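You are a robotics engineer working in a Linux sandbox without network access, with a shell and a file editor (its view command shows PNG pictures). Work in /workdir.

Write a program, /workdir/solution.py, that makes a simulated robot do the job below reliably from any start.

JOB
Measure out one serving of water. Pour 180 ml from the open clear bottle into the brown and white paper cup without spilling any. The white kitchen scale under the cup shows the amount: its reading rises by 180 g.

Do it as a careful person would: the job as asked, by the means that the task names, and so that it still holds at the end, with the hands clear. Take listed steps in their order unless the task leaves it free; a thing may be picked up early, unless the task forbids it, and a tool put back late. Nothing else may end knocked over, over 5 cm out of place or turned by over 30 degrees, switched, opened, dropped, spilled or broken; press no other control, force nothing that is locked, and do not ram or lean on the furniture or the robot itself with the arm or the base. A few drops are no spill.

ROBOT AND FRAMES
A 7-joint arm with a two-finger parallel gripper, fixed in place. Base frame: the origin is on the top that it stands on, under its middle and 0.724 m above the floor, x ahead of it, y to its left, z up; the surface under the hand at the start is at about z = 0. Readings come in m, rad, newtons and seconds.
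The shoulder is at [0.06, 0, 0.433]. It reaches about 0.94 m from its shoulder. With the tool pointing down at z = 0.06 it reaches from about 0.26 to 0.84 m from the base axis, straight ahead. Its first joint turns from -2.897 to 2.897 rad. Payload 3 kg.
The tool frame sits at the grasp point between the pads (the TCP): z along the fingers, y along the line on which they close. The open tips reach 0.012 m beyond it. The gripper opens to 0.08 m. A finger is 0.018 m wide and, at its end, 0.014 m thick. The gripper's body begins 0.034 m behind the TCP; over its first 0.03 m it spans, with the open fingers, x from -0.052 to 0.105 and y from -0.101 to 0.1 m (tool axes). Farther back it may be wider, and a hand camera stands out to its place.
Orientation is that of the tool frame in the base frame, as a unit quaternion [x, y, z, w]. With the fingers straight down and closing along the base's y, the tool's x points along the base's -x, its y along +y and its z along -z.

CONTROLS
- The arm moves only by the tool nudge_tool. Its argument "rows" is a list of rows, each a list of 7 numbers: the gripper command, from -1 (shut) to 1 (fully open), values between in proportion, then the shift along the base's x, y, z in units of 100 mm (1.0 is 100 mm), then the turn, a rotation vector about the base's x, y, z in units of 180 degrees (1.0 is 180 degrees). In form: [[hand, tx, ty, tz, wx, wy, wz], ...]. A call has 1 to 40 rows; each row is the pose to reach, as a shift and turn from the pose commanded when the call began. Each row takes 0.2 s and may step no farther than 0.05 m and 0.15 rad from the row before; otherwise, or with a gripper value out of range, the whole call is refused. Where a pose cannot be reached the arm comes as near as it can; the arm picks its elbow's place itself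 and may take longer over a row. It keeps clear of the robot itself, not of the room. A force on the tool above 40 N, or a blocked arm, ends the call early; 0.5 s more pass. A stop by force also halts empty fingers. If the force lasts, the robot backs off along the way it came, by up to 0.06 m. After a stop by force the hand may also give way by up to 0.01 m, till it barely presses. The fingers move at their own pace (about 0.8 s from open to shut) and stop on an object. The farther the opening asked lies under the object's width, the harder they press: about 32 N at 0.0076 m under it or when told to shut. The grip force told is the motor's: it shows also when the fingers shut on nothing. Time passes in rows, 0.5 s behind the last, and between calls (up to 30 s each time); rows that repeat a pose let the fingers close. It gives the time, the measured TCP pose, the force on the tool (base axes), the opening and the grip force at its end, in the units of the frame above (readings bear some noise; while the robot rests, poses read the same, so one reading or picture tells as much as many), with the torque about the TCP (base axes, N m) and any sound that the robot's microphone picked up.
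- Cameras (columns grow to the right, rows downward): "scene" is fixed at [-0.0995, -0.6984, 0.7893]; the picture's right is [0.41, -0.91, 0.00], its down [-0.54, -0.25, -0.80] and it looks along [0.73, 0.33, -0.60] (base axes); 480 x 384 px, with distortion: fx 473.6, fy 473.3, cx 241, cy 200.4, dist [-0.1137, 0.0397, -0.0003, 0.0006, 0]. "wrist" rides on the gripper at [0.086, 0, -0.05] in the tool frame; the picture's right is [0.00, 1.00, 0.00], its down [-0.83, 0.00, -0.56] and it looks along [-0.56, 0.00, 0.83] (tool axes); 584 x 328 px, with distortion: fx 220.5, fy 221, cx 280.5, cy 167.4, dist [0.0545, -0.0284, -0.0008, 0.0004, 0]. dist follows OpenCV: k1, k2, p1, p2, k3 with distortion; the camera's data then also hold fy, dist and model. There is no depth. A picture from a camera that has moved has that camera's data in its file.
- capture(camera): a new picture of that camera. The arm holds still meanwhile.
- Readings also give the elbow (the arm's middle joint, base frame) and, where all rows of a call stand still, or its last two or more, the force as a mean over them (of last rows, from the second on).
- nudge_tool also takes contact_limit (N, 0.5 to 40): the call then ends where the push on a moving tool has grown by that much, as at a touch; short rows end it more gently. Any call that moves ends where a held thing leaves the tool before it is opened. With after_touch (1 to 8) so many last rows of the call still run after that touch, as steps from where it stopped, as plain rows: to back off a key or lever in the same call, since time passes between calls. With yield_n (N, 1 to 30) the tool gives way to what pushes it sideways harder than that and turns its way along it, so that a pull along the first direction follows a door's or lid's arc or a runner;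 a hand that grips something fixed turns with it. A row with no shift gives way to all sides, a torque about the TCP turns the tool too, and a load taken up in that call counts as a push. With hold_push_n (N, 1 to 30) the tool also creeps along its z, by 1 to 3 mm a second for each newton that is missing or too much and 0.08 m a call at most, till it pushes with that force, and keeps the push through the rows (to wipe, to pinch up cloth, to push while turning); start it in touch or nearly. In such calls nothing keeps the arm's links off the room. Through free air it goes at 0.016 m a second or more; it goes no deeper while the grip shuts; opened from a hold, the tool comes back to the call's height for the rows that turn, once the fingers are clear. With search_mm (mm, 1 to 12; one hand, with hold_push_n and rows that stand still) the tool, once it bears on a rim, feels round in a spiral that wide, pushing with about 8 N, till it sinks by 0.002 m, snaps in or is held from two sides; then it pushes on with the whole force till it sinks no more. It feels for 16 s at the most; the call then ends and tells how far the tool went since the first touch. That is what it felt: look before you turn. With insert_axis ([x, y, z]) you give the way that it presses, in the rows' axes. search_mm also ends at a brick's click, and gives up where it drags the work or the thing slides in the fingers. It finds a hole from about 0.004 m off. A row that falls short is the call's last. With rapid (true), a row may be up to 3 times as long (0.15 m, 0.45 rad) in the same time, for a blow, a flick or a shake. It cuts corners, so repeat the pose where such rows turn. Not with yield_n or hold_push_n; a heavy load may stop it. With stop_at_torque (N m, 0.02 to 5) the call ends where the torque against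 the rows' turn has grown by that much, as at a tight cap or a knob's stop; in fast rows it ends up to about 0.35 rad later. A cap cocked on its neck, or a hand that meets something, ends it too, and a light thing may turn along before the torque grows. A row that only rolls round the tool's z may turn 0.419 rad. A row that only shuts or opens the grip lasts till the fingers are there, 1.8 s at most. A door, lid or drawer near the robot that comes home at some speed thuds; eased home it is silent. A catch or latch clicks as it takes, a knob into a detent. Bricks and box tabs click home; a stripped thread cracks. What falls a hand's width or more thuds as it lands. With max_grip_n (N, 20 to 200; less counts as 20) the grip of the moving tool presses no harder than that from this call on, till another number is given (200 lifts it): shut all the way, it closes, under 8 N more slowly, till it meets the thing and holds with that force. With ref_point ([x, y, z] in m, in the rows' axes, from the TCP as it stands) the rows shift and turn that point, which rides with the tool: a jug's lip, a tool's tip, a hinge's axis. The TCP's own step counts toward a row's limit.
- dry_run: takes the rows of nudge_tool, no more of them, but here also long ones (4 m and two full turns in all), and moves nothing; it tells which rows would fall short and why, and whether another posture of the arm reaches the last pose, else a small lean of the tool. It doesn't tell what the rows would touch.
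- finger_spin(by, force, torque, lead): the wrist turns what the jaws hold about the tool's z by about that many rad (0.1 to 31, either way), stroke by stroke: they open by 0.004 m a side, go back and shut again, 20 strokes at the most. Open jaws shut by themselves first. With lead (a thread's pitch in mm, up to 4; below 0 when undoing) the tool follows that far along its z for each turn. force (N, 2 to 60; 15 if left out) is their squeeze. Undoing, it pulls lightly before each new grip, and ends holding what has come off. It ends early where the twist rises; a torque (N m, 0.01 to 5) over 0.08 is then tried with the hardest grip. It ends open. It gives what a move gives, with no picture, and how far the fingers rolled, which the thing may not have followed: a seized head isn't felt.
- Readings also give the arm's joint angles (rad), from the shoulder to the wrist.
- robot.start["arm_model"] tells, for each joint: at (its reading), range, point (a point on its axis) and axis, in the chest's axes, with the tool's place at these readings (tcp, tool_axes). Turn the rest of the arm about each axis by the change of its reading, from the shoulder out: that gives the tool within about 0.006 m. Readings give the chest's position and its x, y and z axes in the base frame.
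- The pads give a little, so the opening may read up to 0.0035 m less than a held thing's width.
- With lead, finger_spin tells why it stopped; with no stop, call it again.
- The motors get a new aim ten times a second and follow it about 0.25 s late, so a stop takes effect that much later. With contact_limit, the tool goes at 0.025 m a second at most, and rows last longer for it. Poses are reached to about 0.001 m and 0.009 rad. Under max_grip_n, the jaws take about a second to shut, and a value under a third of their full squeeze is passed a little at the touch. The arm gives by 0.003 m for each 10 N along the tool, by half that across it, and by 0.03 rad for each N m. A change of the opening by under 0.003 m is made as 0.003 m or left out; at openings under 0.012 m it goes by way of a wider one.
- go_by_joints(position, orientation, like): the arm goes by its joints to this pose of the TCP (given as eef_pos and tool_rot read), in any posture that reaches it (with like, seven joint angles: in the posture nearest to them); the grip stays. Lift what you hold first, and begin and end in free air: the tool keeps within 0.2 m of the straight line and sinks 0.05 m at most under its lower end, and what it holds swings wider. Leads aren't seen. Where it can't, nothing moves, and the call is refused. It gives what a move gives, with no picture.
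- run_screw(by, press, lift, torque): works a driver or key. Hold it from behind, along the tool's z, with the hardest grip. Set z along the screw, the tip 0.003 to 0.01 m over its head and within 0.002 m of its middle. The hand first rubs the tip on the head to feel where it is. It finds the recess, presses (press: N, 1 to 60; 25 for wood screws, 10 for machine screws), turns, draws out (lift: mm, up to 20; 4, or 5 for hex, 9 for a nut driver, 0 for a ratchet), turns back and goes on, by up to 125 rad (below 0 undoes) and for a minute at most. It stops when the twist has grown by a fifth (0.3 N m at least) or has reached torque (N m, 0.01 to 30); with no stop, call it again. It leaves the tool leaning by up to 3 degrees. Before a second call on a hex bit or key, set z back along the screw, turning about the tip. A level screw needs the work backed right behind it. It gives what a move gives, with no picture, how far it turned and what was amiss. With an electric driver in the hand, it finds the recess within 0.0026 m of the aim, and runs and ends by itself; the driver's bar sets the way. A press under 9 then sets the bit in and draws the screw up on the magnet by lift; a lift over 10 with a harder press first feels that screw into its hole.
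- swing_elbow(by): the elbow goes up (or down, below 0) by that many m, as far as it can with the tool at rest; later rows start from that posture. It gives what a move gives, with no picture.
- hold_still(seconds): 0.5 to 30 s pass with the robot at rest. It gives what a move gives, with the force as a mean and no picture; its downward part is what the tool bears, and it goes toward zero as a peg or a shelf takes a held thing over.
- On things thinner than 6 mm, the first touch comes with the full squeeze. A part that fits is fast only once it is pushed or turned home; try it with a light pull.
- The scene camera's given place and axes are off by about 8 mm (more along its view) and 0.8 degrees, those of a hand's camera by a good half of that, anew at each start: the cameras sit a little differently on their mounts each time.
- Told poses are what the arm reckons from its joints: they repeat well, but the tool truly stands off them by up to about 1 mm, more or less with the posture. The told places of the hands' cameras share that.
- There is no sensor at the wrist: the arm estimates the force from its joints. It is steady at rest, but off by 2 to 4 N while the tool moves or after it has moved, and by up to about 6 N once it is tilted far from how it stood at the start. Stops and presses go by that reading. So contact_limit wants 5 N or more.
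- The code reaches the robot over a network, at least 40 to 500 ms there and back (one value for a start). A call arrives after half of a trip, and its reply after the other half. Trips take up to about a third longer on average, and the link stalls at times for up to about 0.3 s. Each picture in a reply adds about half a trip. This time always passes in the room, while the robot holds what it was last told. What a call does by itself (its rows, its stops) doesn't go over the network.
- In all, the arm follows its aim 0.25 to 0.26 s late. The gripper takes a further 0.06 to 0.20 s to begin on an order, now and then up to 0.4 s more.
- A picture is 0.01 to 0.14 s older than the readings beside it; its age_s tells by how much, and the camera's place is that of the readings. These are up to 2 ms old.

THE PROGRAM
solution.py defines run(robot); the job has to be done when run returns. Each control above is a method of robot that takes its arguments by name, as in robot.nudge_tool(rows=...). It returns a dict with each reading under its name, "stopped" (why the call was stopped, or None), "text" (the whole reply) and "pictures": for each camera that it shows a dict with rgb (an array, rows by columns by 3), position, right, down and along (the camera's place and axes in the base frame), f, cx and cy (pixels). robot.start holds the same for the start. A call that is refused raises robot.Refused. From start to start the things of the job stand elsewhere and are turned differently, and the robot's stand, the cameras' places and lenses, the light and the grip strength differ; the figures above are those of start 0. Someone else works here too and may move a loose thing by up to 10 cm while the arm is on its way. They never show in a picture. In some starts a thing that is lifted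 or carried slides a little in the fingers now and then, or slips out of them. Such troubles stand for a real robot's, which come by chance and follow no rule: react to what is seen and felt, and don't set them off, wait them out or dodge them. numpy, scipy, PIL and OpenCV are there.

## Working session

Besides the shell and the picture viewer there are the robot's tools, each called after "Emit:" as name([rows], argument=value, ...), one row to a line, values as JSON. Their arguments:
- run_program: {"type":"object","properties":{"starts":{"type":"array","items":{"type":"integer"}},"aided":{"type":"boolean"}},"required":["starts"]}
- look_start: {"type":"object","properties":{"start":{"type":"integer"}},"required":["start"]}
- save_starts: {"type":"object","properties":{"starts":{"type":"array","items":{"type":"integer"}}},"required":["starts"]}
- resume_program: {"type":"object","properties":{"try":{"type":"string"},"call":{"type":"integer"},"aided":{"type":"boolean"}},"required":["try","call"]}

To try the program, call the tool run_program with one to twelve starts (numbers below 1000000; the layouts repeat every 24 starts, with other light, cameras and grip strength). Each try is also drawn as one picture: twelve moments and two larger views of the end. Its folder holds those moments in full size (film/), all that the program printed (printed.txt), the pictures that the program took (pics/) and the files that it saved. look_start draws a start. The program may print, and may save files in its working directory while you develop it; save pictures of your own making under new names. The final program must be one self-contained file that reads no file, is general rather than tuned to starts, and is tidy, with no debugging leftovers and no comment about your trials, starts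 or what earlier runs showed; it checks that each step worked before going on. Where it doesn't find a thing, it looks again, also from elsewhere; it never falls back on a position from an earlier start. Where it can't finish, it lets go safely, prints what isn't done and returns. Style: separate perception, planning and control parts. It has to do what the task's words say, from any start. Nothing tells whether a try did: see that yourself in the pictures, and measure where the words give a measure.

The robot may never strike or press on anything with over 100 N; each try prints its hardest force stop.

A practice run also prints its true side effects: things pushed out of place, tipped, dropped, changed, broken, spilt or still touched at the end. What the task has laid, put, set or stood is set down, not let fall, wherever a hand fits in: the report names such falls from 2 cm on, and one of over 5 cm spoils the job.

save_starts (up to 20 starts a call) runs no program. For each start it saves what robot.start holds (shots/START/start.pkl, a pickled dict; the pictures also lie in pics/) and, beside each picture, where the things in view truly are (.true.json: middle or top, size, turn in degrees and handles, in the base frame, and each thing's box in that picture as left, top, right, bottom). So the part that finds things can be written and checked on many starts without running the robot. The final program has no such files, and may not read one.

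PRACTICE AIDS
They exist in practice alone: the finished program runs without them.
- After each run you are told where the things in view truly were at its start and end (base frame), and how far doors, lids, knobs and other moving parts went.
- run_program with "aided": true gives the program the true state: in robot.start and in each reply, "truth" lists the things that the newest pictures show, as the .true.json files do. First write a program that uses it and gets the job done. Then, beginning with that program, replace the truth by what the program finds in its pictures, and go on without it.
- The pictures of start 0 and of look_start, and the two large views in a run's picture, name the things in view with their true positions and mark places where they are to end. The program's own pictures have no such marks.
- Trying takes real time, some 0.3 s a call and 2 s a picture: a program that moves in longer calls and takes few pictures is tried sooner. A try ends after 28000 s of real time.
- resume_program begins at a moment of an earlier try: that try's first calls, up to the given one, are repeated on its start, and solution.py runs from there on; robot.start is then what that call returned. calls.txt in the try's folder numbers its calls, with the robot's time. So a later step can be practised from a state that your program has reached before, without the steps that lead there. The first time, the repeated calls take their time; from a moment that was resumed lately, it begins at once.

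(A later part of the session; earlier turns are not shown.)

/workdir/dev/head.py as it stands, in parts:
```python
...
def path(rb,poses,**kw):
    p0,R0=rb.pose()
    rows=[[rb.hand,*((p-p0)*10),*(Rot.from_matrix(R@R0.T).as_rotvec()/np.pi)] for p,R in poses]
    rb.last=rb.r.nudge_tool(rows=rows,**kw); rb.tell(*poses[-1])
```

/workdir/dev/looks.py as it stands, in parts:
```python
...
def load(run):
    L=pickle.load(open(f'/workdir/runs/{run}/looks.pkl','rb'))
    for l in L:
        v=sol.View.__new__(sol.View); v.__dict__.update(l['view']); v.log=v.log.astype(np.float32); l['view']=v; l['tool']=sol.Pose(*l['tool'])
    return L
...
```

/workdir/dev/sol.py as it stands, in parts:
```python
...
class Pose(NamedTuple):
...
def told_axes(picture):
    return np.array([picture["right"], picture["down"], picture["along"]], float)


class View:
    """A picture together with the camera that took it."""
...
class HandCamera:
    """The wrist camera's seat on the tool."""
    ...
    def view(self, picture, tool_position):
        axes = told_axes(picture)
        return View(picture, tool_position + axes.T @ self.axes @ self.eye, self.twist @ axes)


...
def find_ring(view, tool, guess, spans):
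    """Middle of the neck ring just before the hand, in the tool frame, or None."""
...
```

View /workdir/dev/m.png

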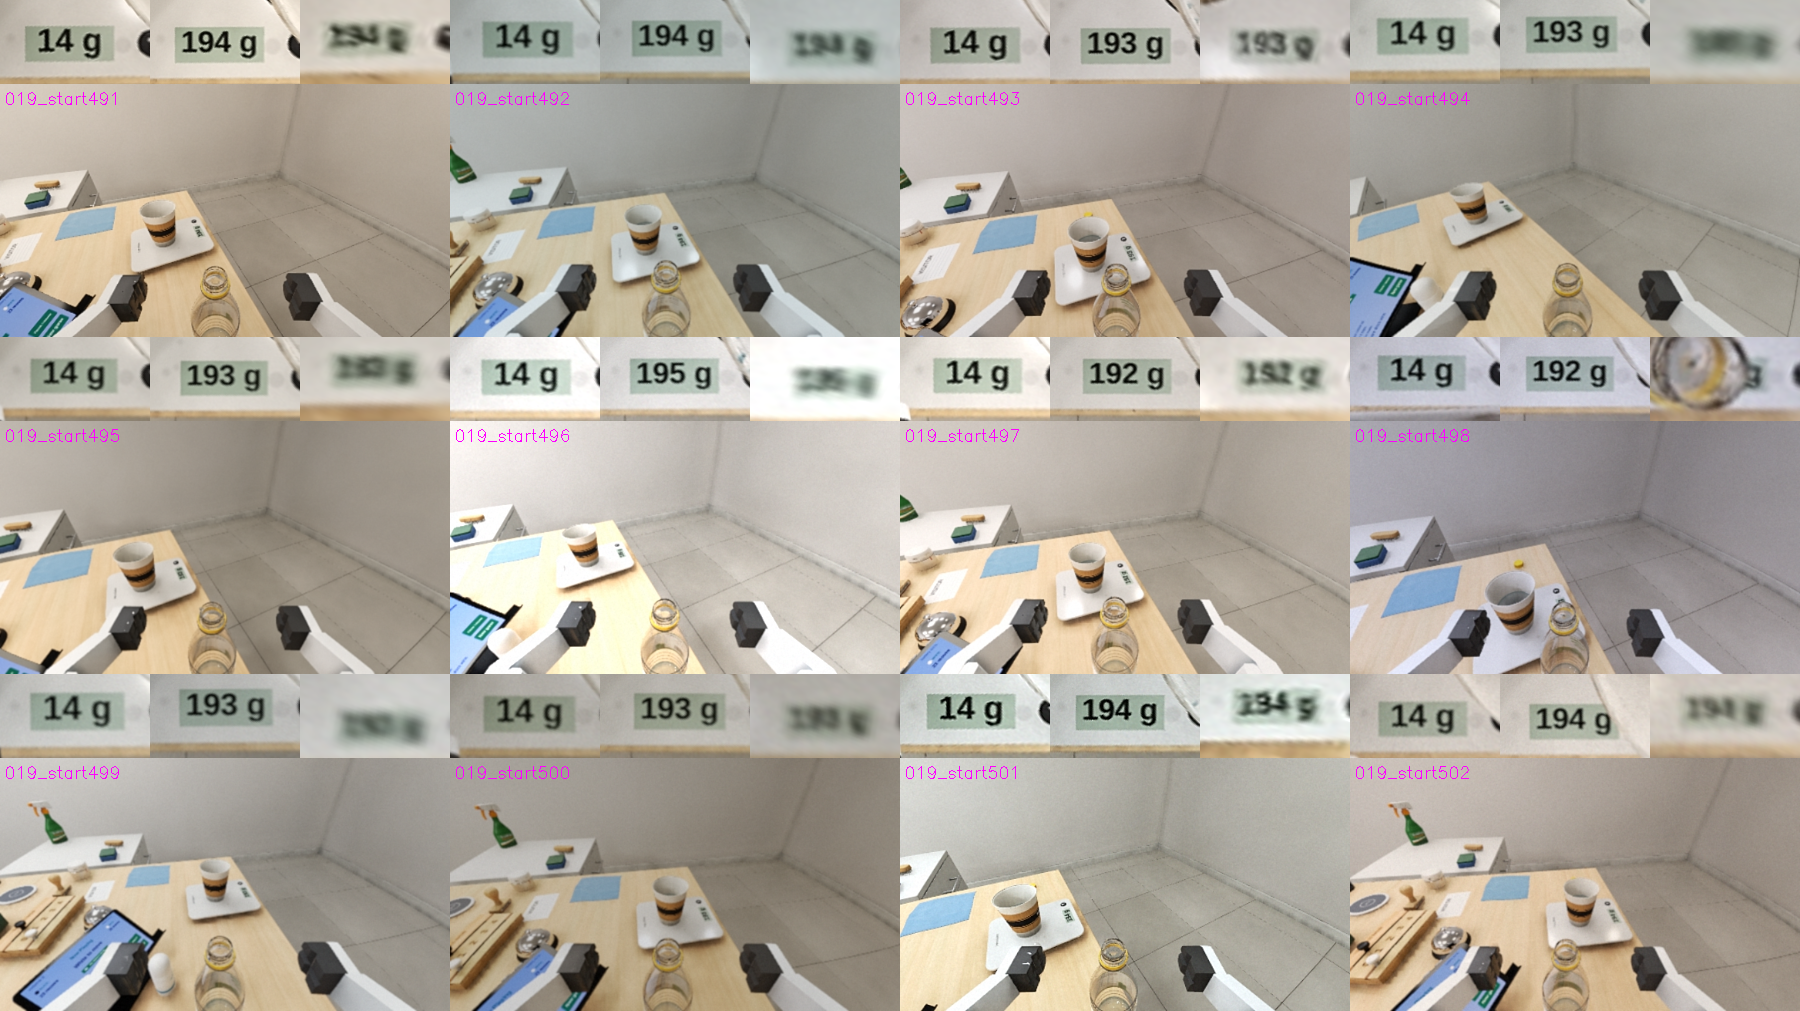

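Emit:
run_program(starts=[720,721,722,723,724,725,726,727,728,729,730,743])

```text
start 720: the program ran to its end; ended at 159 s after 177 calls; force stops 0; side effects: none; picture: runs/020_start720/film.png
truly, at the start (base frame, m): water bottle middle [0.433, -0.444, 0.107], turned 56.0 degrees; paper cup middle [0.659, -0.647, 0.074], turned -45.0 degrees; reversi disc middle [0.465, -0.045, 0.057], turned -89.0 degrees; reversi disc middle [0.496, -0.079, 0.057], turned 59.0 degrees; reversi disc middle [0.494, -0.019, 0.057], turned -163.0 degrees; reversi disc middle [0.525, -0.048, 0.057], turned -52.0 degrees; reversi disc middle [0.435, -0.079, 0.057], turned 22.0 degrees; reversi disc middle [0.434, -0.017, 0.057], turned 160.0 degrees; reversi disc middle [0.465, -0.106, 0.057], turned 96.0 degrees; reversi disc middle [0.466, 0.011, 0.057], turned 12.0 degrees; reversi disc middle [0.527, -0.108, 0.057], turned -32.0 degrees; reversi disc middle [0.527, 0.011, 0.057], turned 49.0 degrees; reversi disc middle [0.554, -0.021, 0.057], turned -143.0 degrees; reversi disc middle [0.556, -0.075, 0.057], turned -69.0 degrees; reversi disc middle [0.406, -0.047, 0.057], turned -15.0 degrees; reversi disc middle [0.498, -0.136, 0.057], turned 133.0 degrees
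truly, at the end (base frame, m): water bottle middle [0.43, -0.438, 0.107], turned 60.0 degrees; paper cup middle [0.659, -0.647, 0.074], turned -45.0 degrees; hand gel cap middle [0.593, -0.368, 0.081], turned -25.0 degrees; hand gel bottle middle [0.593, -0.368, 0.04], turned -25.0 degrees; tablet middle [0.682, -0.317, 0.077], turned -73.0 degrees; reversi disc middle [0.498, -0.136, 0.057], turned 133.0 degrees; reversi disc middle [0.465, -0.106, 0.057], turned 96.0 degrees; tablet stand middle [0.683, -0.317, 0.051], turned -73.0 degrees; reversi disc middle [0.527, -0.108, 0.057], turned -32.0 degrees
truly, parts that move: kitchen scale tare button slides from 0 (shut) to 2 (open) mm: -0 at the start, -0 to -0 on the way, -0 at the end; tablet volume plus key slides from 0 (shut) to 1 (open) mm: -0 at the start, -0 to -0 on the way, -0 at the end; bell plunger slides from 0 (shut) to 5 (open) mm: -0 at the start, -0 to -0 on the way, -0 at the end; tablet volume minus key slides from 0 (shut) to 1 (open) mm: -0 at the start, -0 to -0 on the way, -0 at the end
Setback: the bottle has slipped, or its way is blocked.
Poured 180 g of 180 g.

start 721: the program ran to its end; ended at 171 s after 168 calls; force stops 0; side effects: none; picture: runs/020_start721/film.png
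truly, at the start (base frame, m): water bottle middle [0.358, -0.502, 0.107], turned -68.0 degrees; paper cup middle [0.659, -0.647, 0.074], turned -45.0 degrees
truly, at the end (base frame, m): water bottle middle [0.357, -0.496, 0.107], turned -59.0 degrees; paper cup middle [0.659, -0.647, 0.074], turned -45.0 degrees; hand gel cap middle [0.593, -0.368, 0.081], turned -25.0 degrees; hand gel bottle middle [0.593, -0.368, 0.04], turned -25.0 degrees
truly, parts that move: tablet power key slides from 0 (shut) to 1 (open) mm: -0 at the start, -0 to -0 on the way, -0 at the end; kitchen scale tare button slides from 0 (shut) to 2 (open) mm: -0 at the start, -0 to -0 on the way, -0 at the end
Setback: the bottle has slipped, or its way is blocked.
Poured 179 g of 180 g.

start 722: the program ran to its end; ended at 120 s after 145 calls; force stops 0; side effects: none; picture: runs/020_start722/film.png
truly, at the start (base frame, m): water bottle middle [0.516, -0.423, 0.107], turned 165.0 degrees; paper cup middle [0.659, -0.647, 0.074], turned -45.0 degrees; reversi disc middle [0.465, -0.106, 0.057], turned 96.0 degrees; reversi disc middle [0.435, -0.079, 0.057], turned 22.0 degrees; reversi disc middle [0.498, -0.136, 0.057], turned 133.0 degrees; reversi disc middle [0.406, -0.047, 0.057], turned -15.0 degrees; reversi disc middle [0.374, -0.019, 0.057], turned -126.0 degrees; reversi disc middle [0.496, -0.079, 0.057], turned 59.0 degrees; reversi disc middle [0.465, -0.045, 0.057], turned -89.0 degrees; reversi disc middle [0.527, -0.108, 0.057], turned -32.0 degrees; reversi disc middle [0.347, 0.01, 0.057], turned 123.0 degrees; reversi disc middle [0.434, -0.017, 0.057], turned 160.0 degrees; hand gel cap middle [0.593, -0.368, 0.081], turned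 -25.0 degrees; reversi disc middle [0.406, 0.01, 0.057], turned 86.0 degrees
truly, at the end (base frame, m): water bottle middle [0.515, -0.419, 0.107], turned 166.0 degrees; paper cup middle [0.659, -0.647, 0.074], turned -45.0 degrees; hand gel cap middle [0.593, -0.368, 0.081], turned -25.0 degrees; hand gel bottle middle [0.593, -0.368, 0.04], turned -25.0 degrees; tablet middle [0.682, -0.317, 0.077], turned -73.0 degrees; tablet stand middle [0.683, -0.317, 0.051], turned -73.0 degrees
truly, parts that move: bell plunger slides from 0 (shut) to 5 (open) mm: -0 at the start, -0 to -0 on the way, -0 at the end; kitchen scale tare button slides from 0 (shut) to 2 (open) mm: -0 at the start, -0 to -0 on the way, -0 at the end; white score peg slides from 0 (shut) to 136 (open) mm: -0 at the start, -0 to -0 on the way, -0 at the end; tablet volume plus key slides from 0 (shut) to 1 (open) mm: -0 at the start, -0 to -0 on the way, -0 at the end; tablet volume minus key slides from 0 (shut) to 1 (open) mm: -0 at the start, -0 to -0 on the way, -0 at the end
Poured 181 g of 180 g.

start 723: the program ran to its end; ended at 129 s after 108 calls; force stops 0; side effects: none; picture: runs/020_start723/film.png
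truly, at the start (base frame, m): water bottle middle [0.554, -0.435, 0.107], turned -149.0 degrees; paper cup middle [0.659, -0.648, 0.074], turned -45.0 degrees
truly, at the end (base frame, m): water bottle middle [0.554, -0.434, 0.107], turned -149.0 degrees; paper cup middle [0.659, -0.648, 0.074], turned -45.0 degrees; hand gel cap middle [0.592, -0.369, 0.081], turned -25.0 degrees; tablet middle [0.682, -0.317, 0.077], turned -73.0 degrees; hand gel bottle middle [0.592, -0.369, 0.04], turned -25.0 degrees; tablet stand middle [0.683, -0.317, 0.051], turned -73.0 degrees; reversi disc middle [0.498, -0.137, 0.057], turned 133.0 degrees; reversi disc middle [0.527, -0.108, 0.057], turned -32.0 degrees; reversi disc middle [0.465, -0.106, 0.057], turned 96.0 degrees
truly, parts that move: bell plunger slides from 0 (shut) to 5 (open) mm: -0 at the start, -0 to -0 on the way, -0 at the end; white score peg slides from 0 (shut) to 136 (open) mm: -0 at the start, -0 to -0 on the way, -0 at the end; tablet volume minus key slides from 0 (shut) to 1 (open) mm: -0 at the start, -0 to -0 on the way, -0 at the end; tablet volume plus key slides from 0 (shut) to 1 (open) mm: -0 at the start, -0 to -0 on the way, -0 at the end; tablet power key slides from 0 (shut) to 1 (open) mm: -0 at the start, -0 to -0 on the way, -0 at the end; kitchen scale tare button slides from 0 (shut) to 2 (open) mm: -0 at the start, -0 to -0 on the way, -0 at the end
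Poured 178 g of 180 g.

start 724: the program ran to its end; ended at 198 s after 154 calls; force stops 0; side effects: none; picture: runs/020_start724/film.png
truly, at the start (base frame, m): water bottle middle [0.448, -0.365, 0.107], turned -50.0 degrees; paper cup middle [0.659, -0.647, 0.074], turned -45.0 degrees; reversi disc middle [0.496, -0.079, 0.057], turned 59.0 degrees; reversi disc middle [0.465, -0.106, 0.057], turned 96.0 degrees; reversi disc middle [0.527, -0.108, 0.057], turned -32.0 degrees; reversi disc middle [0.498, -0.136, 0.057], turned 133.0 degrees; reversi disc middle [0.465, -0.045, 0.057], turned -89.0 degrees; reversi disc middle [0.435, -0.079, 0.057], turned 22.0 degrees; reversi disc middle [0.525, -0.048, 0.057], turned -52.0 degrees; reversi disc middle [0.556, -0.075, 0.057], turned -69.0 degrees; reversi disc middle [0.494, -0.019, 0.057], turned -163.0 degrees; reversi disc middle [0.434, -0.017, 0.057], turned 160.0 degrees; reversi disc middle [0.406, -0.047, 0.057], turned -15.0 degrees; reversi disc middle [0.554, -0.021, 0.057], turned -143.0 degrees; reversi disc middle [0.466, 0.011, 0.057], turned 12.0 degrees; reversi disc middle [0.586, -0.047, 0.057], turned -106.0 degrees
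truly, at the end (base frame, m): water bottle middle [0.444, -0.364, 0.107], turned -45.0 degrees; paper cup middle [0.659, -0.647, 0.074], turned -45.0 degrees; hand gel cap middle [0.593, -0.368, 0.081], turned -25.0 degrees; hand gel bottle middle [0.593, -0.368, 0.04], turned -25.0 degrees; tablet middle [0.682, -0.317, 0.077], turned -73.0 degrees; reversi disc middle [0.465, -0.106, 0.057], turned 96.0 degrees; tablet stand middle [0.683, -0.317, 0.051], turned -73.0 degrees; reversi disc middle [0.435, -0.079, 0.057], turned 22.0 degrees
truly, parts that move: kitchen scale tare button slides from 0 (shut) to 2 (open) mm: -0 at the start, -0 to -0 on the way, -0 at the end; bell plunger slides from 0 (shut) to 5 (open) mm: -0 at the start, -0 to -0 on the way, -0 at the end
Setback: the bottle has slid in the fingers.
Poured 181 g of 180 g.

start 725: the program ran to its end; ended at 127 s after 135 calls; force stops 0; side effects: none; picture: runs/020_start725/film.png
truly, at the start (base frame, m): water bottle middle [0.345, -0.369, 0.107], turned -159.0 degrees; paper cup middle [0.659, -0.647, 0.074], turned -45.0 degrees; hand gel cap middle [0.593, -0.368, 0.081], turned -25.0 degrees; reversi disc middle [0.498, -0.136, 0.057], turned 133.0 degrees; reversi disc middle [0.465, -0.106, 0.057], turned 96.0 degrees
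truly, at the end (base frame, m): water bottle middle [0.344, -0.368, 0.107], turned -158.0 degrees; paper cup middle [0.659, -0.647, 0.074], turned -45.0 degrees; hand gel cap middle [0.593, -0.368, 0.081], turned -25.0 degrees; hand gel bottle middle [0.593, -0.368, 0.04], turned -25.0 degrees; tablet middle [0.682, -0.317, 0.077], turned -73.0 degrees; reversi disc middle [0.498, -0.136, 0.057], turned 133.0 degrees; reversi disc middle [0.465, -0.106, 0.057], turned 96.0 degrees; tablet stand middle [0.683, -0.317, 0.051], turned -73.0 degrees
truly, parts that move: kitchen scale tare button slides from 0 (shut) to 2 (open) mm: -0 at the start, -0 to -0 on the way, -0 at the end; bell plunger slides from 0 (shut) to 5 (open) mm: -0 at the start, -0 to -0 on the way, -0 at the end
Poured 180 g of 180 g.

start 726: the program ran to its end; ended at 139 s after 117 calls; force stops 0; side effects: none; picture: runs/020_start726/film.png
truly, at the start (base frame, m): water bottle middle [0.408, -0.481, 0.107], turned 35.0 degrees; paper cup middle [0.659, -0.647, 0.074], turned -45.0 degrees; reversi disc middle [0.465, -0.106, 0.057], turned 96.0 degrees; reversi disc middle [0.498, -0.136, 0.057], turned 133.0 degrees; reversi disc middle [0.496, -0.079, 0.057], turned 59.0 degrees; reversi disc middle [0.435, -0.079, 0.057], turned 22.0 degrees; reversi disc middle [0.527, -0.108, 0.057], turned -32.0 degrees; reversi disc middle [0.465, -0.045, 0.057], turned -89.0 degrees; reversi disc middle [0.525, -0.048, 0.057], turned -52.0 degrees; reversi disc middle [0.556, -0.075, 0.057], turned -69.0 degrees; reversi disc middle [0.406, -0.047, 0.057], turned -15.0 degrees; reversi disc middle [0.494, -0.019, 0.057], turned -163.0 degrees; reversi disc middle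 [0.434, -0.017, 0.057], turned 160.0 degrees; reversi disc middle [0.554, -0.021, 0.057], turned -143.0 degrees; reversi disc middle [0.466, 0.011, 0.057], turned 12.0 degrees; reversi disc middle [0.586, -0.047, 0.057], turned -106.0 degrees
truly, at the end (base frame, m): water bottle middle [0.409, -0.482, 0.107], turned 36.0 degrees; paper cup middle [0.659, -0.647, 0.074], turned -45.0 degrees; hand gel cap middle [0.593, -0.368, 0.081], turned -25.0 degrees; hand gel bottle middle [0.593, -0.368, 0.04], turned -25.0 degrees; tablet middle [0.682, -0.317, 0.077], turned -73.0 degrees
truly, parts that move: tablet volume minus key slides from 0 (shut) to 1 (open) mm: -0 at the start, -0 to -0 on the way, -0 at the end; kitchen scale tare button slides from 0 (shut) to 2 (open) mm: -0 at the start, -0 to -0 on the way, -0 at the end; bell plunger slides from 0 (shut) to 5 (open) mm: -0 at the start, -0 to -0 on the way, -0 at the end
Poured 184 g of 180 g.

start 727: the program ran to its end; ended at 171 s after 180 calls; force stops 0; side effects: none; picture: runs/020_start727/film.png
truly, at the start (base frame, m): water bottle middle [0.604, 0.032, 0.107], turned -155.0 degrees; paper cup middle [0.974, 0.008, 0.074], turned 0.0 degrees; hand gel cap middle [0.73, 0.158, 0.081], turned 20.0 degrees; reversi disc middle [0.499, 0.255, 0.057], turned 178.0 degrees; reversi disc middle [0.454, 0.254, 0.057], turned 141.0 degrees; reversi disc middle [0.413, 0.251, 0.057], turned 67.0 degrees; hand gel bottle middle [0.73, 0.158, 0.04], turned 20.0 degrees; reversi disc middle [0.37, 0.254, 0.057], turned 30.0 degrees; reversi disc middle [0.499, 0.296, 0.057], turned 13.0 degrees
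truly, at the end (base frame, m): water bottle middle [0.599, 0.033, 0.107], turned -147.0 degrees; paper cup middle [0.974, 0.008, 0.074], turned 0.0 degrees; hand gel cap middle [0.73, 0.158, 0.081], turned 20.0 degrees; hand gel bottle middle [0.73, 0.158, 0.04], turned 20.0 degrees; reversi disc middle [0.499, 0.255, 0.057], turned 178.0 degrees; reversi disc middle [0.454, 0.254, 0.057], turned 141.0 degrees; tablet middle [0.756, 0.258, 0.077], turned -28.0 degrees; reversi disc middle [0.499, 0.296, 0.057], turned 13.0 degrees; reversi disc middle [0.413, 0.251, 0.057], turned 67.0 degrees; reversi disc middle [0.457, 0.295, 0.057], turned 104.0 degrees; reversi disc middle [0.37, 0.254, 0.057], turned 30.0 degrees; reversi disc middle [0.411, 0.297, 0.057], turned -44.0 degrees; tablet stand middle [0.757, 0.259, 0.051], turned -28.0 degrees; reversi disc middle [0.497, 0.34, 0.057], turned -24.0 degrees; reversi disc middle [0.455, 0.337, 0.057], turned -7.0 degrees
truly, parts that move: kitchen scale tare button slides from 0 (shut) to 2 (open) mm: -0 at the start, -0 to -0 on the way, -0 at the end
Setback: the bottle has slid in the fingers.
Poured 180 g of 180 g.

start 728: the program ran to its end; ended at 142 s after 123 calls; force stops 0; side effects: none; picture: runs/020_start728/film.png
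truly, at the start (base frame, m): water bottle middle [0.494, -0.396, 0.107], turned 76.0 degrees; paper cup middle [0.659, -0.647, 0.074], turned -45.0 degrees
truly, at the end (base frame, m): water bottle middle [0.491, -0.393, 0.107], turned 77.0 degrees; paper cup middle [0.659, -0.647, 0.074], turned -45.0 degrees; hand gel cap middle [0.593, -0.368, 0.081], turned -25.0 degrees; tablet middle [0.682, -0.317, 0.077], turned -73.0 degrees; reversi disc middle [0.498, -0.136, 0.057], turned 133.0 degrees; tablet stand middle [0.683, -0.317, 0.051], turned -73.0 degrees; reversi disc middle [0.465, -0.106, 0.057], turned 96.0 degrees; reversi disc middle [0.527, -0.108, 0.057], turned -32.0 degrees; reversi disc middle [0.496, -0.079, 0.057], turned 59.0 degrees; reversi disc middle [0.435, -0.079, 0.057], turned 22.0 degrees; reversi disc middle [0.406, -0.047, 0.057], turned -15.0 degrees
truly, parts that move: bell plunger slides from 0 (shut) to 5 (open) mm: -0 at the start, -0 to -0 on the way, -0 at the end; kitchen scale tare button slides from 0 (shut) to 2 (open) mm: -0 at the start, -0 to -0 on the way, -0 at the end
Poured 181 g of 180 g.

start 729: the program ran to its end; ended at 273 s after 201 calls; force stops 0; side effects: none; picture: runs/020_start729/film.png
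truly, at the start (base frame, m): water bottle middle [0.461, -0.505, 0.107], turned -27.0 degrees; paper cup middle [0.659, -0.647, 0.074], turned -45.0 degrees; reversi disc middle [0.435, -0.079, 0.057], turned 22.0 degrees; reversi disc middle [0.465, -0.106, 0.057], turned 96.0 degrees; reversi disc middle [0.465, -0.045, 0.057], turned -89.0 degrees; reversi disc middle [0.406, -0.047, 0.057], turned -15.0 degrees; reversi disc middle [0.496, -0.079, 0.057], turned 59.0 degrees; reversi disc middle [0.498, -0.136, 0.057], turned 133.0 degrees; reversi disc middle [0.434, -0.017, 0.057], turned 160.0 degrees; reversi disc middle [0.527, -0.108, 0.057], turned -32.0 degrees; reversi disc middle [0.494, -0.019, 0.057], turned -163.0 degrees; reversi disc middle [0.525, -0.048, 0.057], turned -52.0 degrees; reversi disc middle [0.374, -0.019, 0.057], turned -126.0 degrees; reversi disc middle [0.466, 0.011, 0.057], turned 12.0 degrees; reversi disc middle [0.406, 0.01, 0.057], turned 86.0 degrees; reversi disc middle [0.556, -0.075, 0.057], turned -69.0 degrees
truly, at the end (base frame, m): water bottle middle [0.462, -0.514, 0.107], turned -22.0 degrees; paper cup middle [0.659, -0.647, 0.074], turned -45.0 degrees; hand gel cap middle [0.593, -0.368, 0.081], turned -25.0 degrees; hand gel bottle middle [0.593, -0.368, 0.04], turned -25.0 degrees; tablet middle [0.682, -0.317, 0.077], turned -73.0 degrees; tablet stand middle [0.683, -0.317, 0.051], turned -73.0 degrees; kitchen scale middle [0.647, -0.66, 0.009], turned -45.0 degrees
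truly, parts that move: tablet volume plus key slides from 0 (shut) to 1 (open) mm: -0 at the start, -0 to -0 on the way, -0 at the end; tablet volume minus key slides from 0 (shut) to 1 (open) mm: -0 at the start, -0 to -0 on the way, -0 at the end; kitchen scale tare button slides from 0 (shut) to 2 (open) mm: -0 at the start, -0 to -0 on the way, -0 at the end; bell plunger slides from 0 (shut) to 5 (open) mm: -0 at the start, -0 to -0 on the way, -0 at the end; tablet power key slides from 0 (shut) to 1 (open) mm: -0 at the start, -0 to -0 on the way, -0 at the end
Setback: the bottle has slipped.
Poured 178 g of 180 g.

start 730: the program ran to its end; ended at 136 s after 100 calls; force stops 0; side effects: none; picture: runs/020_start730/film.png
truly, at the start (base frame, m): water bottle middle [0.368, -0.276, 0.107], turned 19.0 degrees; paper cup middle [0.659, -0.648, 0.074], turned -45.0 degrees; hand gel cap middle [0.592, -0.369, 0.081], turned -25.0 degrees; reversi disc middle [0.498, -0.137, 0.057], turned 133.0 degrees; reversi disc middle [0.465, -0.106, 0.057], turned 96.0 degrees; reversi disc middle [0.435, -0.079, 0.057], turned 22.0 degrees; reversi disc middle [0.527, -0.108, 0.057], turned -32.0 degrees; reversi disc middle [0.496, -0.079, 0.057], turned 59.0 degrees; reversi disc middle [0.406, -0.047, 0.057], turned -15.0 degrees; hand gel bottle middle [0.592, -0.369, 0.04], turned -25.0 degrees; reversi disc middle [0.465, -0.045, 0.057], turned -89.0 degrees; reversi disc middle [0.556, -0.076, 0.057], turned -69.0 degrees; reversi disc middle [0.374, -0.02, 0.057], turned -126.0 degrees; tablet middle [0.682, -0.317, 0.077], turned -73.0 degrees; reversi disc middle [0.525, -0.048, 0.057], turned -52.0 degrees; reversi disc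 middle [0.434, -0.017, 0.057], turned 160.0 degrees
truly, at the end (base frame, m): water bottle middle [0.368, -0.275, 0.107], turned 28.0 degrees; paper cup middle [0.659, -0.648, 0.074], turned -45.0 degrees; hand gel cap middle [0.592, -0.369, 0.081], turned -25.0 degrees; hand gel bottle middle [0.592, -0.369, 0.04], turned -25.0 degrees; tablet middle [0.682, -0.317, 0.077], turned -73.0 degrees; reversi disc middle [0.498, -0.137, 0.057], turned 133.0 degrees; reversi disc middle [0.465, -0.106, 0.057], turned 96.0 degrees; reversi disc middle [0.527, -0.108, 0.057], turned -32.0 degrees; tablet stand middle [0.683, -0.317, 0.051], turned -73.0 degrees; reversi disc middle [0.496, -0.079, 0.057], turned 59.0 degrees; reversi disc middle [0.435, -0.079, 0.057], turned 22.0 degrees; reversi disc middle [0.556, -0.076, 0.057], turned -69.0 degrees; reversi disc middle [0.525, -0.048, 0.057], turned -52.0 degrees; reversi disc middle [0.465, -0.045, 0.057], turned -89.0 degrees; reversi disc middle [0.406, -0.047, 0.057], turned -15.0 degrees; reversi disc middle [0.494, -0.019, 0.057], turned -163.0 degrees
truly, parts that move: kitchen scale tare button slides from 0 (shut) to 2 (open) mm: -0 at the start, -0 to -0 on the way, -0 at the end; bell plunger slides from 0 (shut) to 5 (open) mm: -0 at the start, -0 to -0 on the way, -0 at the end
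Poured 178 g of 180 g.

start 743: the program ran to its end; ended at 140 s after 129 calls; force stops 0; side effects: none; picture: runs/020_start743/film.png
truly, at the start (base frame, m): water bottle middle [0.358, -0.438, 0.107], turned 42.0 degrees; paper cup middle [0.659, -0.647, 0.074], turned -45.0 degrees; reversi disc middle [0.496, -0.079, 0.057], turned 59.0 degrees; reversi disc middle [0.465, -0.045, 0.057], turned -89.0 degrees; reversi disc middle [0.465, -0.106, 0.057], turned 96.0 degrees; reversi disc middle [0.435, -0.079, 0.057], turned 22.0 degrees; reversi disc middle [0.525, -0.048, 0.057], turned -52.0 degrees; reversi disc middle [0.494, -0.019, 0.057], turned -163.0 degrees; reversi disc middle [0.527, -0.108, 0.057], turned -32.0 degrees; reversi disc middle [0.434, -0.017, 0.057], turned 160.0 degrees; reversi disc middle [0.498, -0.136, 0.057], turned 133.0 degrees; reversi disc middle [0.556, -0.075, 0.057], turned -69.0 degrees; reversi disc middle [0.406, -0.047, 0.057], turned -15.0 degrees; reversi disc middle [0.466, 0.011, 0.057], turned 12.0 degrees; reversi disc middle [0.554, -0.021, 0.057], turned -143.0 degrees; reversi disc middle [0.527, 0.011, 0.057], turned 49.0 degrees
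truly, at the end (base frame, m): water bottle middle [0.358, -0.435, 0.107], turned 35.0 degrees; paper cup middle [0.659, -0.647, 0.074], turned -45.0 degrees; hand gel cap middle [0.593, -0.368, 0.081], turned -25.0 degrees; hand gel bottle middle [0.593, -0.368, 0.04], turned -25.0 degrees; tablet middle [0.682, -0.317, 0.077], turned -73.0 degrees
truly, parts that move: bell plunger slides from 0 (shut) to 5 (open) mm: -0 at the start, -0 to -0 on the way, -0 at the end; kitchen scale tare button slides from 0 (shut) to 2 (open) mm: -0 at the start, -0 to -0 on the way, -0 at the end
Poured 180 g of 180 g.
```

```bash
cd /workdir; python3 dev/verify.py $(cd runs; ls -d 020_*); cp dev/m.png dev/m1.png
cat > dev/slides.py <<'E'
import sys,glob,json,numpy as np
sys.path.insert(0,'dev'); import sol
from PIL import Image
# ring in the tool frame for every wrist picture with a level / rolled hand (nominal camera seat)
AX=np.array([[0,1,0],[-0.8275,0,-0.5615],[-0.5615,0,0.8275]]); EYE=np.array([0.086,0,-0.05])
for run in sys.argv[1:]:
    out=[];last=None
    for n,f in enumerate(sorted(glob.glob(f'runs/{run}/pics/*_wrist.png'))):
        c=json.load(open(f[:-3]+'json')); c['rgb']=np.array(Image.open(f).convert('RGB'))
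        R=sol.told_axes(c).T@AX; p=np.array(c['position'])-R@EYE
        if R[2,2]<-0.8: continue
        r=sol.find_ring(sol.View(c,np.array(c['position']),sol.told_axes(c)),sol.Pose(p,R),np.array([0.05,0,0.016]),(0.046,0.012,0.034))
        tilt=np.degrees(np.arccos(np.clip(R[2,0],-1,1)))
        if r is None:
            if not(abs(p[2]-0.28)<0.006 and tilt<3): out.append(f"{f.split('/')[-1][:3]}:z{p[2]*1e3:.0f}t{tilt:.0f}:None")
            continue
        if last is None or np.abs(r-last)[::2].max()>0.004: out.append(f"{f.split('/')[-1][:3]}:z{p[2]*1e3:.0f}t{tilt:.0f}:({r[0]*1e3:.0f},{r[2]*1e3:.0f})"); last=r
    print(run,' '.join(out))
E
python3 dev/slides.py 020_start720 020_start721 020_start724 020_start727 020_start729 020_start730 020_start743
```

```text
020_start720 009:z114t0:(79,48) 012:z114t0:(80,8) 019:z181t0:(16,6) 033:z181t1:(14,47) 047:z114t0:(79,48) 050:z115t0:(80,8) 179:z255t1:(71,9) 196:z123t0:(71,48)
020_start721 009:z120t0:(82,39) 012:z120t0:(82,-2) 019:z227t0:None 020:z226t0:None 021:z226t0:None 023:z220t0:None 026:z219t0:None 032:z218t0:None 034:z218t0:None 049:z120t1:(82,39) 052:z120t0:(82,-3) 128:z168t92:(81,2) 147:z157t84:(82,-2) 153:z169t93:(81,2) 168:z156t84:(82,-2) 188:z119t0:(82,38)
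020_start724 009:z119t0:(83,44) 012:z119t0:(83,1) 017:z134t0:(69,3) 033:z133t0:(69,41) 048:z119t0:(83,43) 051:z119t0:(83,1) 176:z118t0:(84,41)
020_start727 012:z121t0:(83,39) 015:z121t0:(83,-2) 020:z136t0:(67,-1) 034:z136t1:(68,37) 049:z120t0:(83,39) 052:z121t0:(83,-2) 114:z163t89:(82,4) 180:z157t84:(82,-1) 185:z260t0:(78,-0) 200:z125t0:(79,38)
020_start729 009:z121t0:(83,38) 012:z121t0:(83,-1) 083:z170t95:(81,-5) 111:z122t5:(81,-0) 113:z123t0:(82,40) 133:z121t0:(83,-1) 154:z168t92:(82,5) 213:z260t0:(80,-2) 215:z263t2:(79,4) 229:z123t0:(81,38)
020_start730 009:z115t0:(80,48) 012:z114t0:(80,6) 115:z115t0:(80,48)
020_start743 009:z117t0:(82,47) 012:z116t0:(83,5) 145:z118t0:(81,45)
```

View /workdir/dev/m1.png

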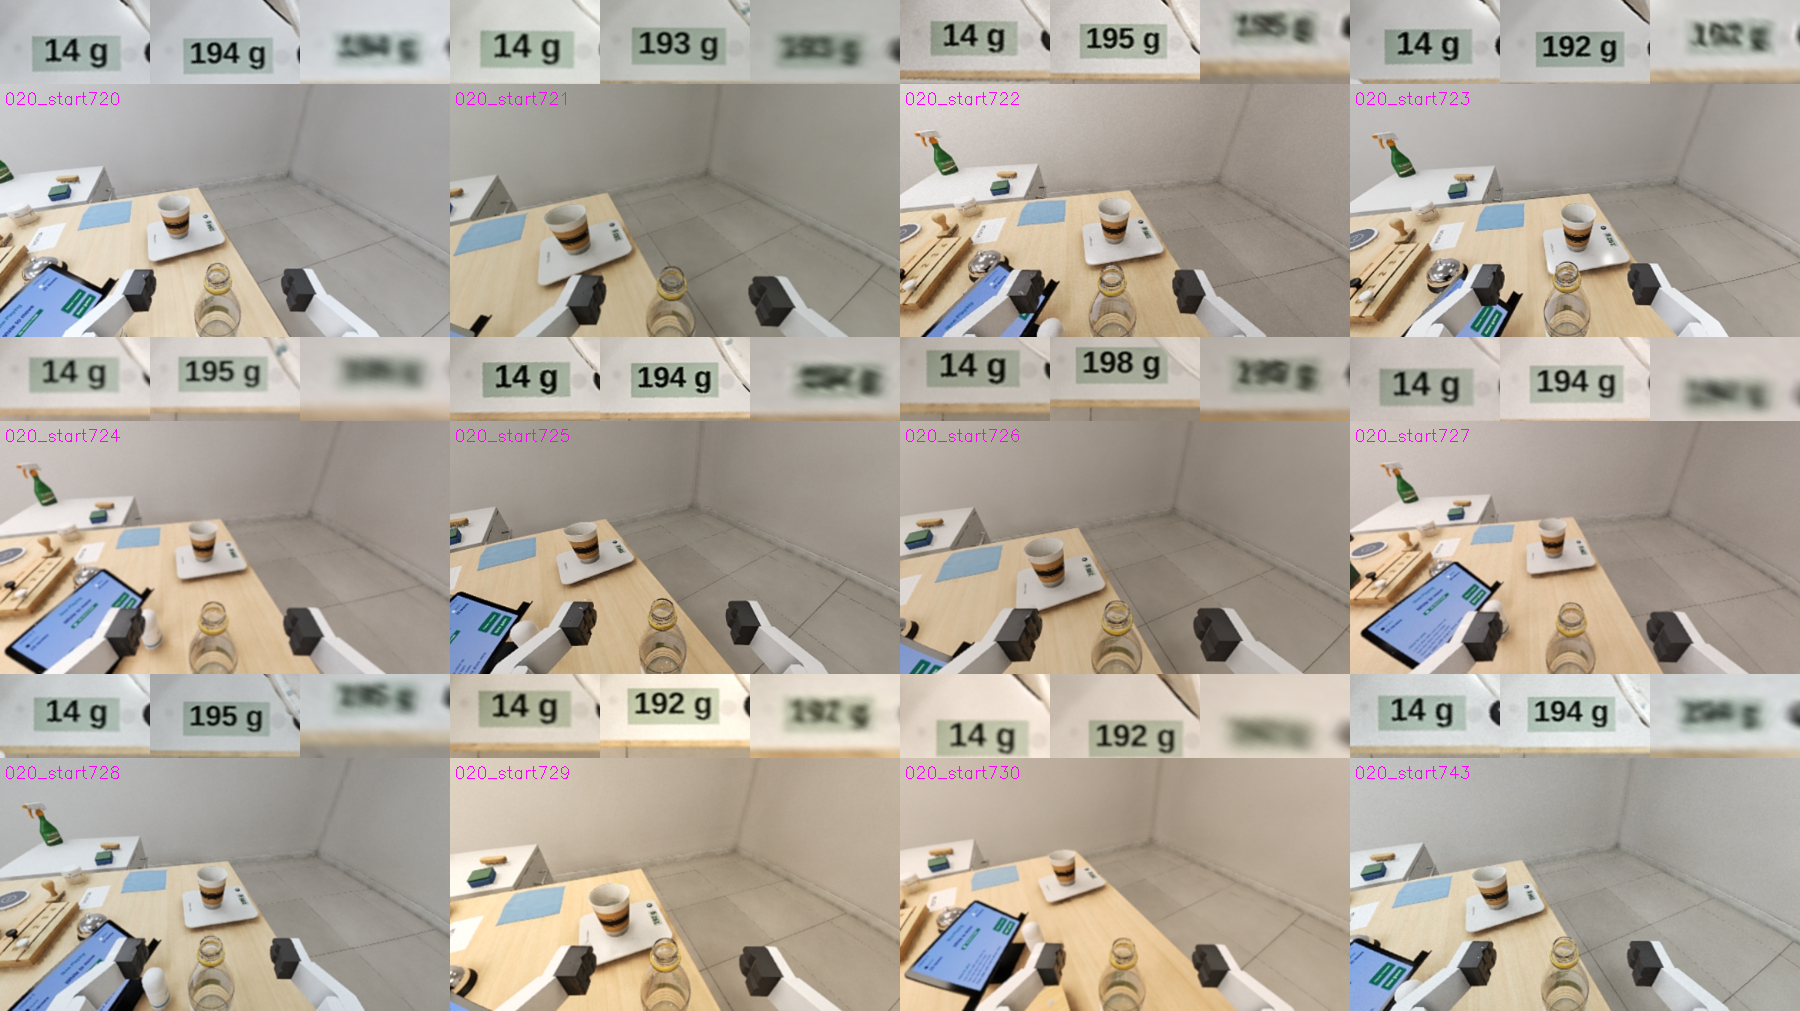

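```bash
cd /workdir; ls runs/020_start729/pics | grep png | sed -n 30,52p | tr '\n' ' '; python3 - <<'E'
from PIL import Image, ImageDraw
import glob
def pick(run,ks): return [f'runs/{run}/pics/{k:03d}_wrist.png' for k in ks]
import os
fs=pick('020_start721',[17,19,23,26,32,34])
g=sorted(glob.glob('runs/020_start729/pics/*_wrist.png'))
ns=[int(os.path.basename(f)[:3]) for f in g]
sel=[f for f,n in zip(g,ns) if 79<=n<=101]
print([os.path.basename(f) for f in sel])
fs+=sel[-9:-3] if len(sel)>8 else sel[:6]
W=Image.new('RGB',(584*3,328*4))
for i,f in enumerate(fs):
    if not os.path.exists(f): continue
    im=Image.open(f).convert('RGB'); ImageDraw.Draw(im).text((4,4),f,fill=(255,0,255)); W.paste(im,(584*(i%3),328*(i//3)))
W.save('dev/m.png')
E
```

```text
073_wrist.png 075_wrist.png 078_wrist.png 080_wrist.png 083_wrist.png 085_wrist.png 087_wrist.png 090_wrist.png 092_wrist.png 095_wrist.png 097_wrist.png 100_wrist.png 102_wrist.png 104_wrist.png 111_wrist.png 113_wrist.png 116_wrist.png 120_wrist.png 123_wrist.png 127_wrist.png 130_wrist.png 133_wrist.png 135_wrist.png ['080_wrist.png', '083_wrist.png', '085_wrist.png', '087_wrist.png', '090_wrist.png', '092_wrist.png', '095_wrist.png', '097_wrist.png', '100_wrist.png']
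```

View /workdir/dev/m.png

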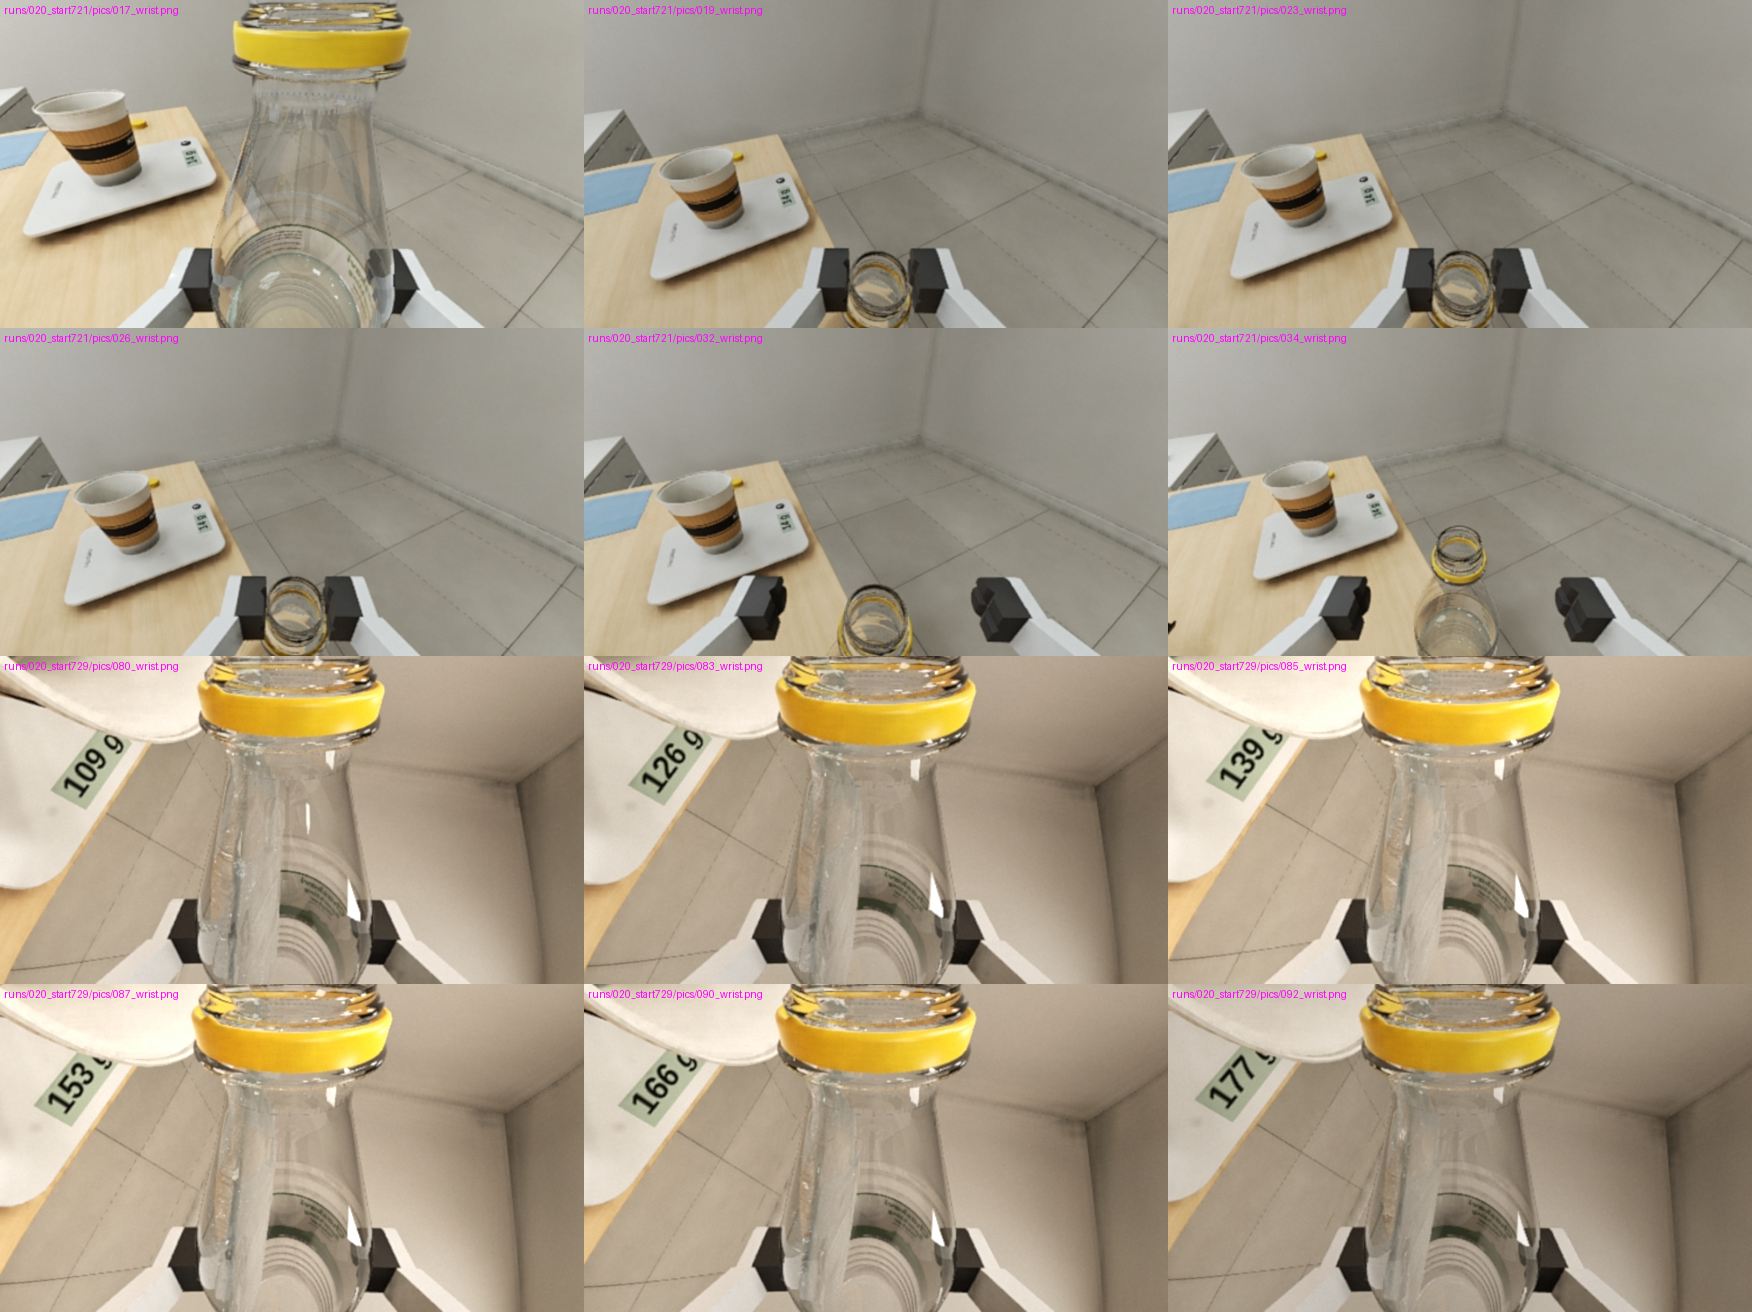

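```bash
cd /workdir; ls runs/020_start729/pics | head -6 | tr '\n' ' '; cat > dev/ringscore.py <<'E'
import sys,glob,json,numpy as np,importlib
sys.path.insert(0,'dev'); import sol
from PIL import Image
AX=np.array([[0,1,0],[-0.8275,0,-0.5615],[-0.5615,0,0.8275]]); EYE=np.array([0.086,0,-0.05])
V=[0]; _s=sol.search
def search(*a,**k):
    r=_s(*a,**k); V[0]=r; return r
sol.search=search
def pic(f):
    c=json.load(open(f[:-3]+'json')); c['rgb']=np.array(Image.open(f).convert('RGB')); c['position']=np.array(c['position'])
    R=sol.told_axes(c).T@AX; return c,sol.Pose(c['position']-R@EYE,R)
def frames(run):
    fs=sorted(glob.glob(f'runs/{run}/pics/*_wrist.png'))
    cam=sol.HandCamera(*pic(fs[0]))
    for f in fs:
        c,t=pic(f); yield f.split('/')[-1][:3],cam,cam.view(c,t.position),t
if __name__=='__main__':
  for run in sys.argv[1:]:
    out=[]
    for n,cam,v,t in frames(run):
        tilt=np.degrees(np.arccos(np.clip(t.rotation[2,0],-1,1)))
        if t.rotation[2,2]<-0.8 or tilt<20: continue
        sol.find_ring(v,t,np.array([0.08,0,0.002]),(0.01,0.006,0.01)); out.append((n,tilt,V[0][0],V[0][1]))
    if len(sys.argv)==2:
        print(cam.eye)
        for n,tilt,r,val in out: print(n,round(tilt),np.round(r*1e3,1),round(val,2),end=' | ')
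    else: print(run,np.round(np.percentile([o[3] for o in out],[0,10,50]),2))
E
python3 dev/ringscore.py 020_start729; echo; python3 dev/ringscore.py $(cd runs; ls -d 019_* 020_*)
```

```text
000_scene.json 000_scene.png 000_wrist.json 000_wrist.png 002_wrist.json 002_wrist.png [ 0.08318247 -0.00094196 -0.04705922]
024 28 [79.1  0.6  4.2] 0.66 | 026 42 [79.1  0.6  4.2] 0.66 | 031 66 [79.1  0.8  4.2] 0.66 | 033 68 [79.2  0.8  4.1] 0.65 | 036 69 [79.1  0.8  4.2] 0.65 | 038 71 [79.1  0.8  4.1] 0.66 | 040 72 [79.1  0.8  4.1] 0.65 | 043 74 [79.1  0.8  4.2] 0.64 | 045 75 [79.1  0.8  4.2] 0.64 | 047 76 [79.1  0.8  4.2] 0.63 | 050 78 [79.1  0.8  4.2] 0.63 | 052 80 [79.1  0.8  4.2] 0.63 | 054 81 [79.2  0.8  4.2] 0.62 | 057 82 [79.2  0.8  4.2] 0.61 | 059 84 [79.2  0.8  4.2] 0.61 | 061 85 [79.2  0.8  4.2] 0.61 | 064 87 [79.2  0.8  4.2] 0.6 | 066 88 [79.2  0.9  4.2] 0.6 | 068 89 [79.2  0.9  4.2] 0.59 | 071 90 [79.2  0.9  4. ] 0.6 | 073 91 [79.2  0.9  4. ] 0.59 | 075 91 [79.2  0.9  4.2] 0.6 | 078 92 [78.1  1.2  0.5] 0.46 | 080 94 [78.1  1.2  0.5] 0.46 | 083 95 [77.8  1.1 -2.3] 0.44 | 085 96 [77.8  1.1 -2.3] 0.44 | 087 97 [77.8  1.1 -2.3] 0.43 | 090 97 [77.9  1.  -2.8] 0.43 | 092 98 [77.9  1.  -2.8] 0.43 | 144 28 [80.1  0.5  4.1] 0.68 | 146 42 [80.1  0.5  4.1] 0.68 | 151 66 [80.1  0.6  4. ] 0.67 | 154 92 [80.2  0.8  3.8] 0.59 | 156 92 [80.2  0.8  3.8] 0.59 | 158 93 [80.2  0.8  3.8] 0.6 | 161 93 [80.2  0.8  3.8] 0.6 | 163 93 [80.2  0.8  3.8] 0.59 | 165 93 [80.2  0.8  3.8] 0.6 | 167 93 [80.2  0.8  3.8] 0.59 | 169 93 [80.2  0.8  3.6] 0.59 | 171 93 [80.2  0.8  3.8] 0.6 | 174 93 [80.2  0.8  3.8] 0.59 | 176 93 [80.2  0.8  3.8] 0.59 | 178 94 [80.2  0.8  3.8] 0.59 | 180 94 [80.2  0.8  3.6] 0.6 | 182 94 [80.2  0.8  3.8] 0.6 | 184 94 [80.2  0.8  3.8] 0.59 | 186 94 [80.2  0.8  3.8] 0.59 | 189 95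 [80.2  0.8  3.8] 0.59 | 191 95 [80.2  0.8  3.8] 0.59 | 193 95 [80.2  0.8  3.8] 0.59 | 195 95 [80.2  0.8  3.8] 0.59 | 197 95 [80.2  0.8  3.9] 0.59 | 199 95 [80.2  0.8  3.8] 0.59 | 201 96 [80.2  0.8  3.6] 0.59 | 204 96 [80.2  0.8  3.8] 0.59 | 206 96 [80.2  0.8  3.8] 0.58 | 210 86 [80.2  0.6  3.8] 0.6 | 
019_start491 [0.6  0.61 0.63]
019_start492 [0.46 0.46 0.5 ]
019_start493 [0.59 0.59 0.6 ]
019_start494 [0.43 0.58 0.59]
019_start495 [0.62 0.62 0.63]
019_start496 [0.59 0.59 0.62]
019_start497 [0.6  0.61 0.62]
019_start498 [0.62 0.62 0.63]
019_start499 [0.42 0.43 0.57]
019_start500 [0.47 0.47 0.58]
019_start501 [0.63 0.63 0.64]
019_start502 [0.53 0.53 0.55]
020_start720 [0.55 0.59 0.6 ]
020_start721 [0.44 0.45 0.56]
020_start722 [0.64 0.64 0.66]
020_start723 [0.63 0.63 0.66]
020_start724 [0.56 0.57 0.6 ]
020_start725 [0.67 0.67 0.68]
020_start726 [0.36 0.43 0.52]
020_start727 [0.54 0.55 0.56]
020_start728 [0.58 0.59 0.6 ]
020_start729 [0.43 0.46 0.6 ]
020_start730 [0.42 0.44 0.54]
020_start743 [0.47 0.49 0.64]
```

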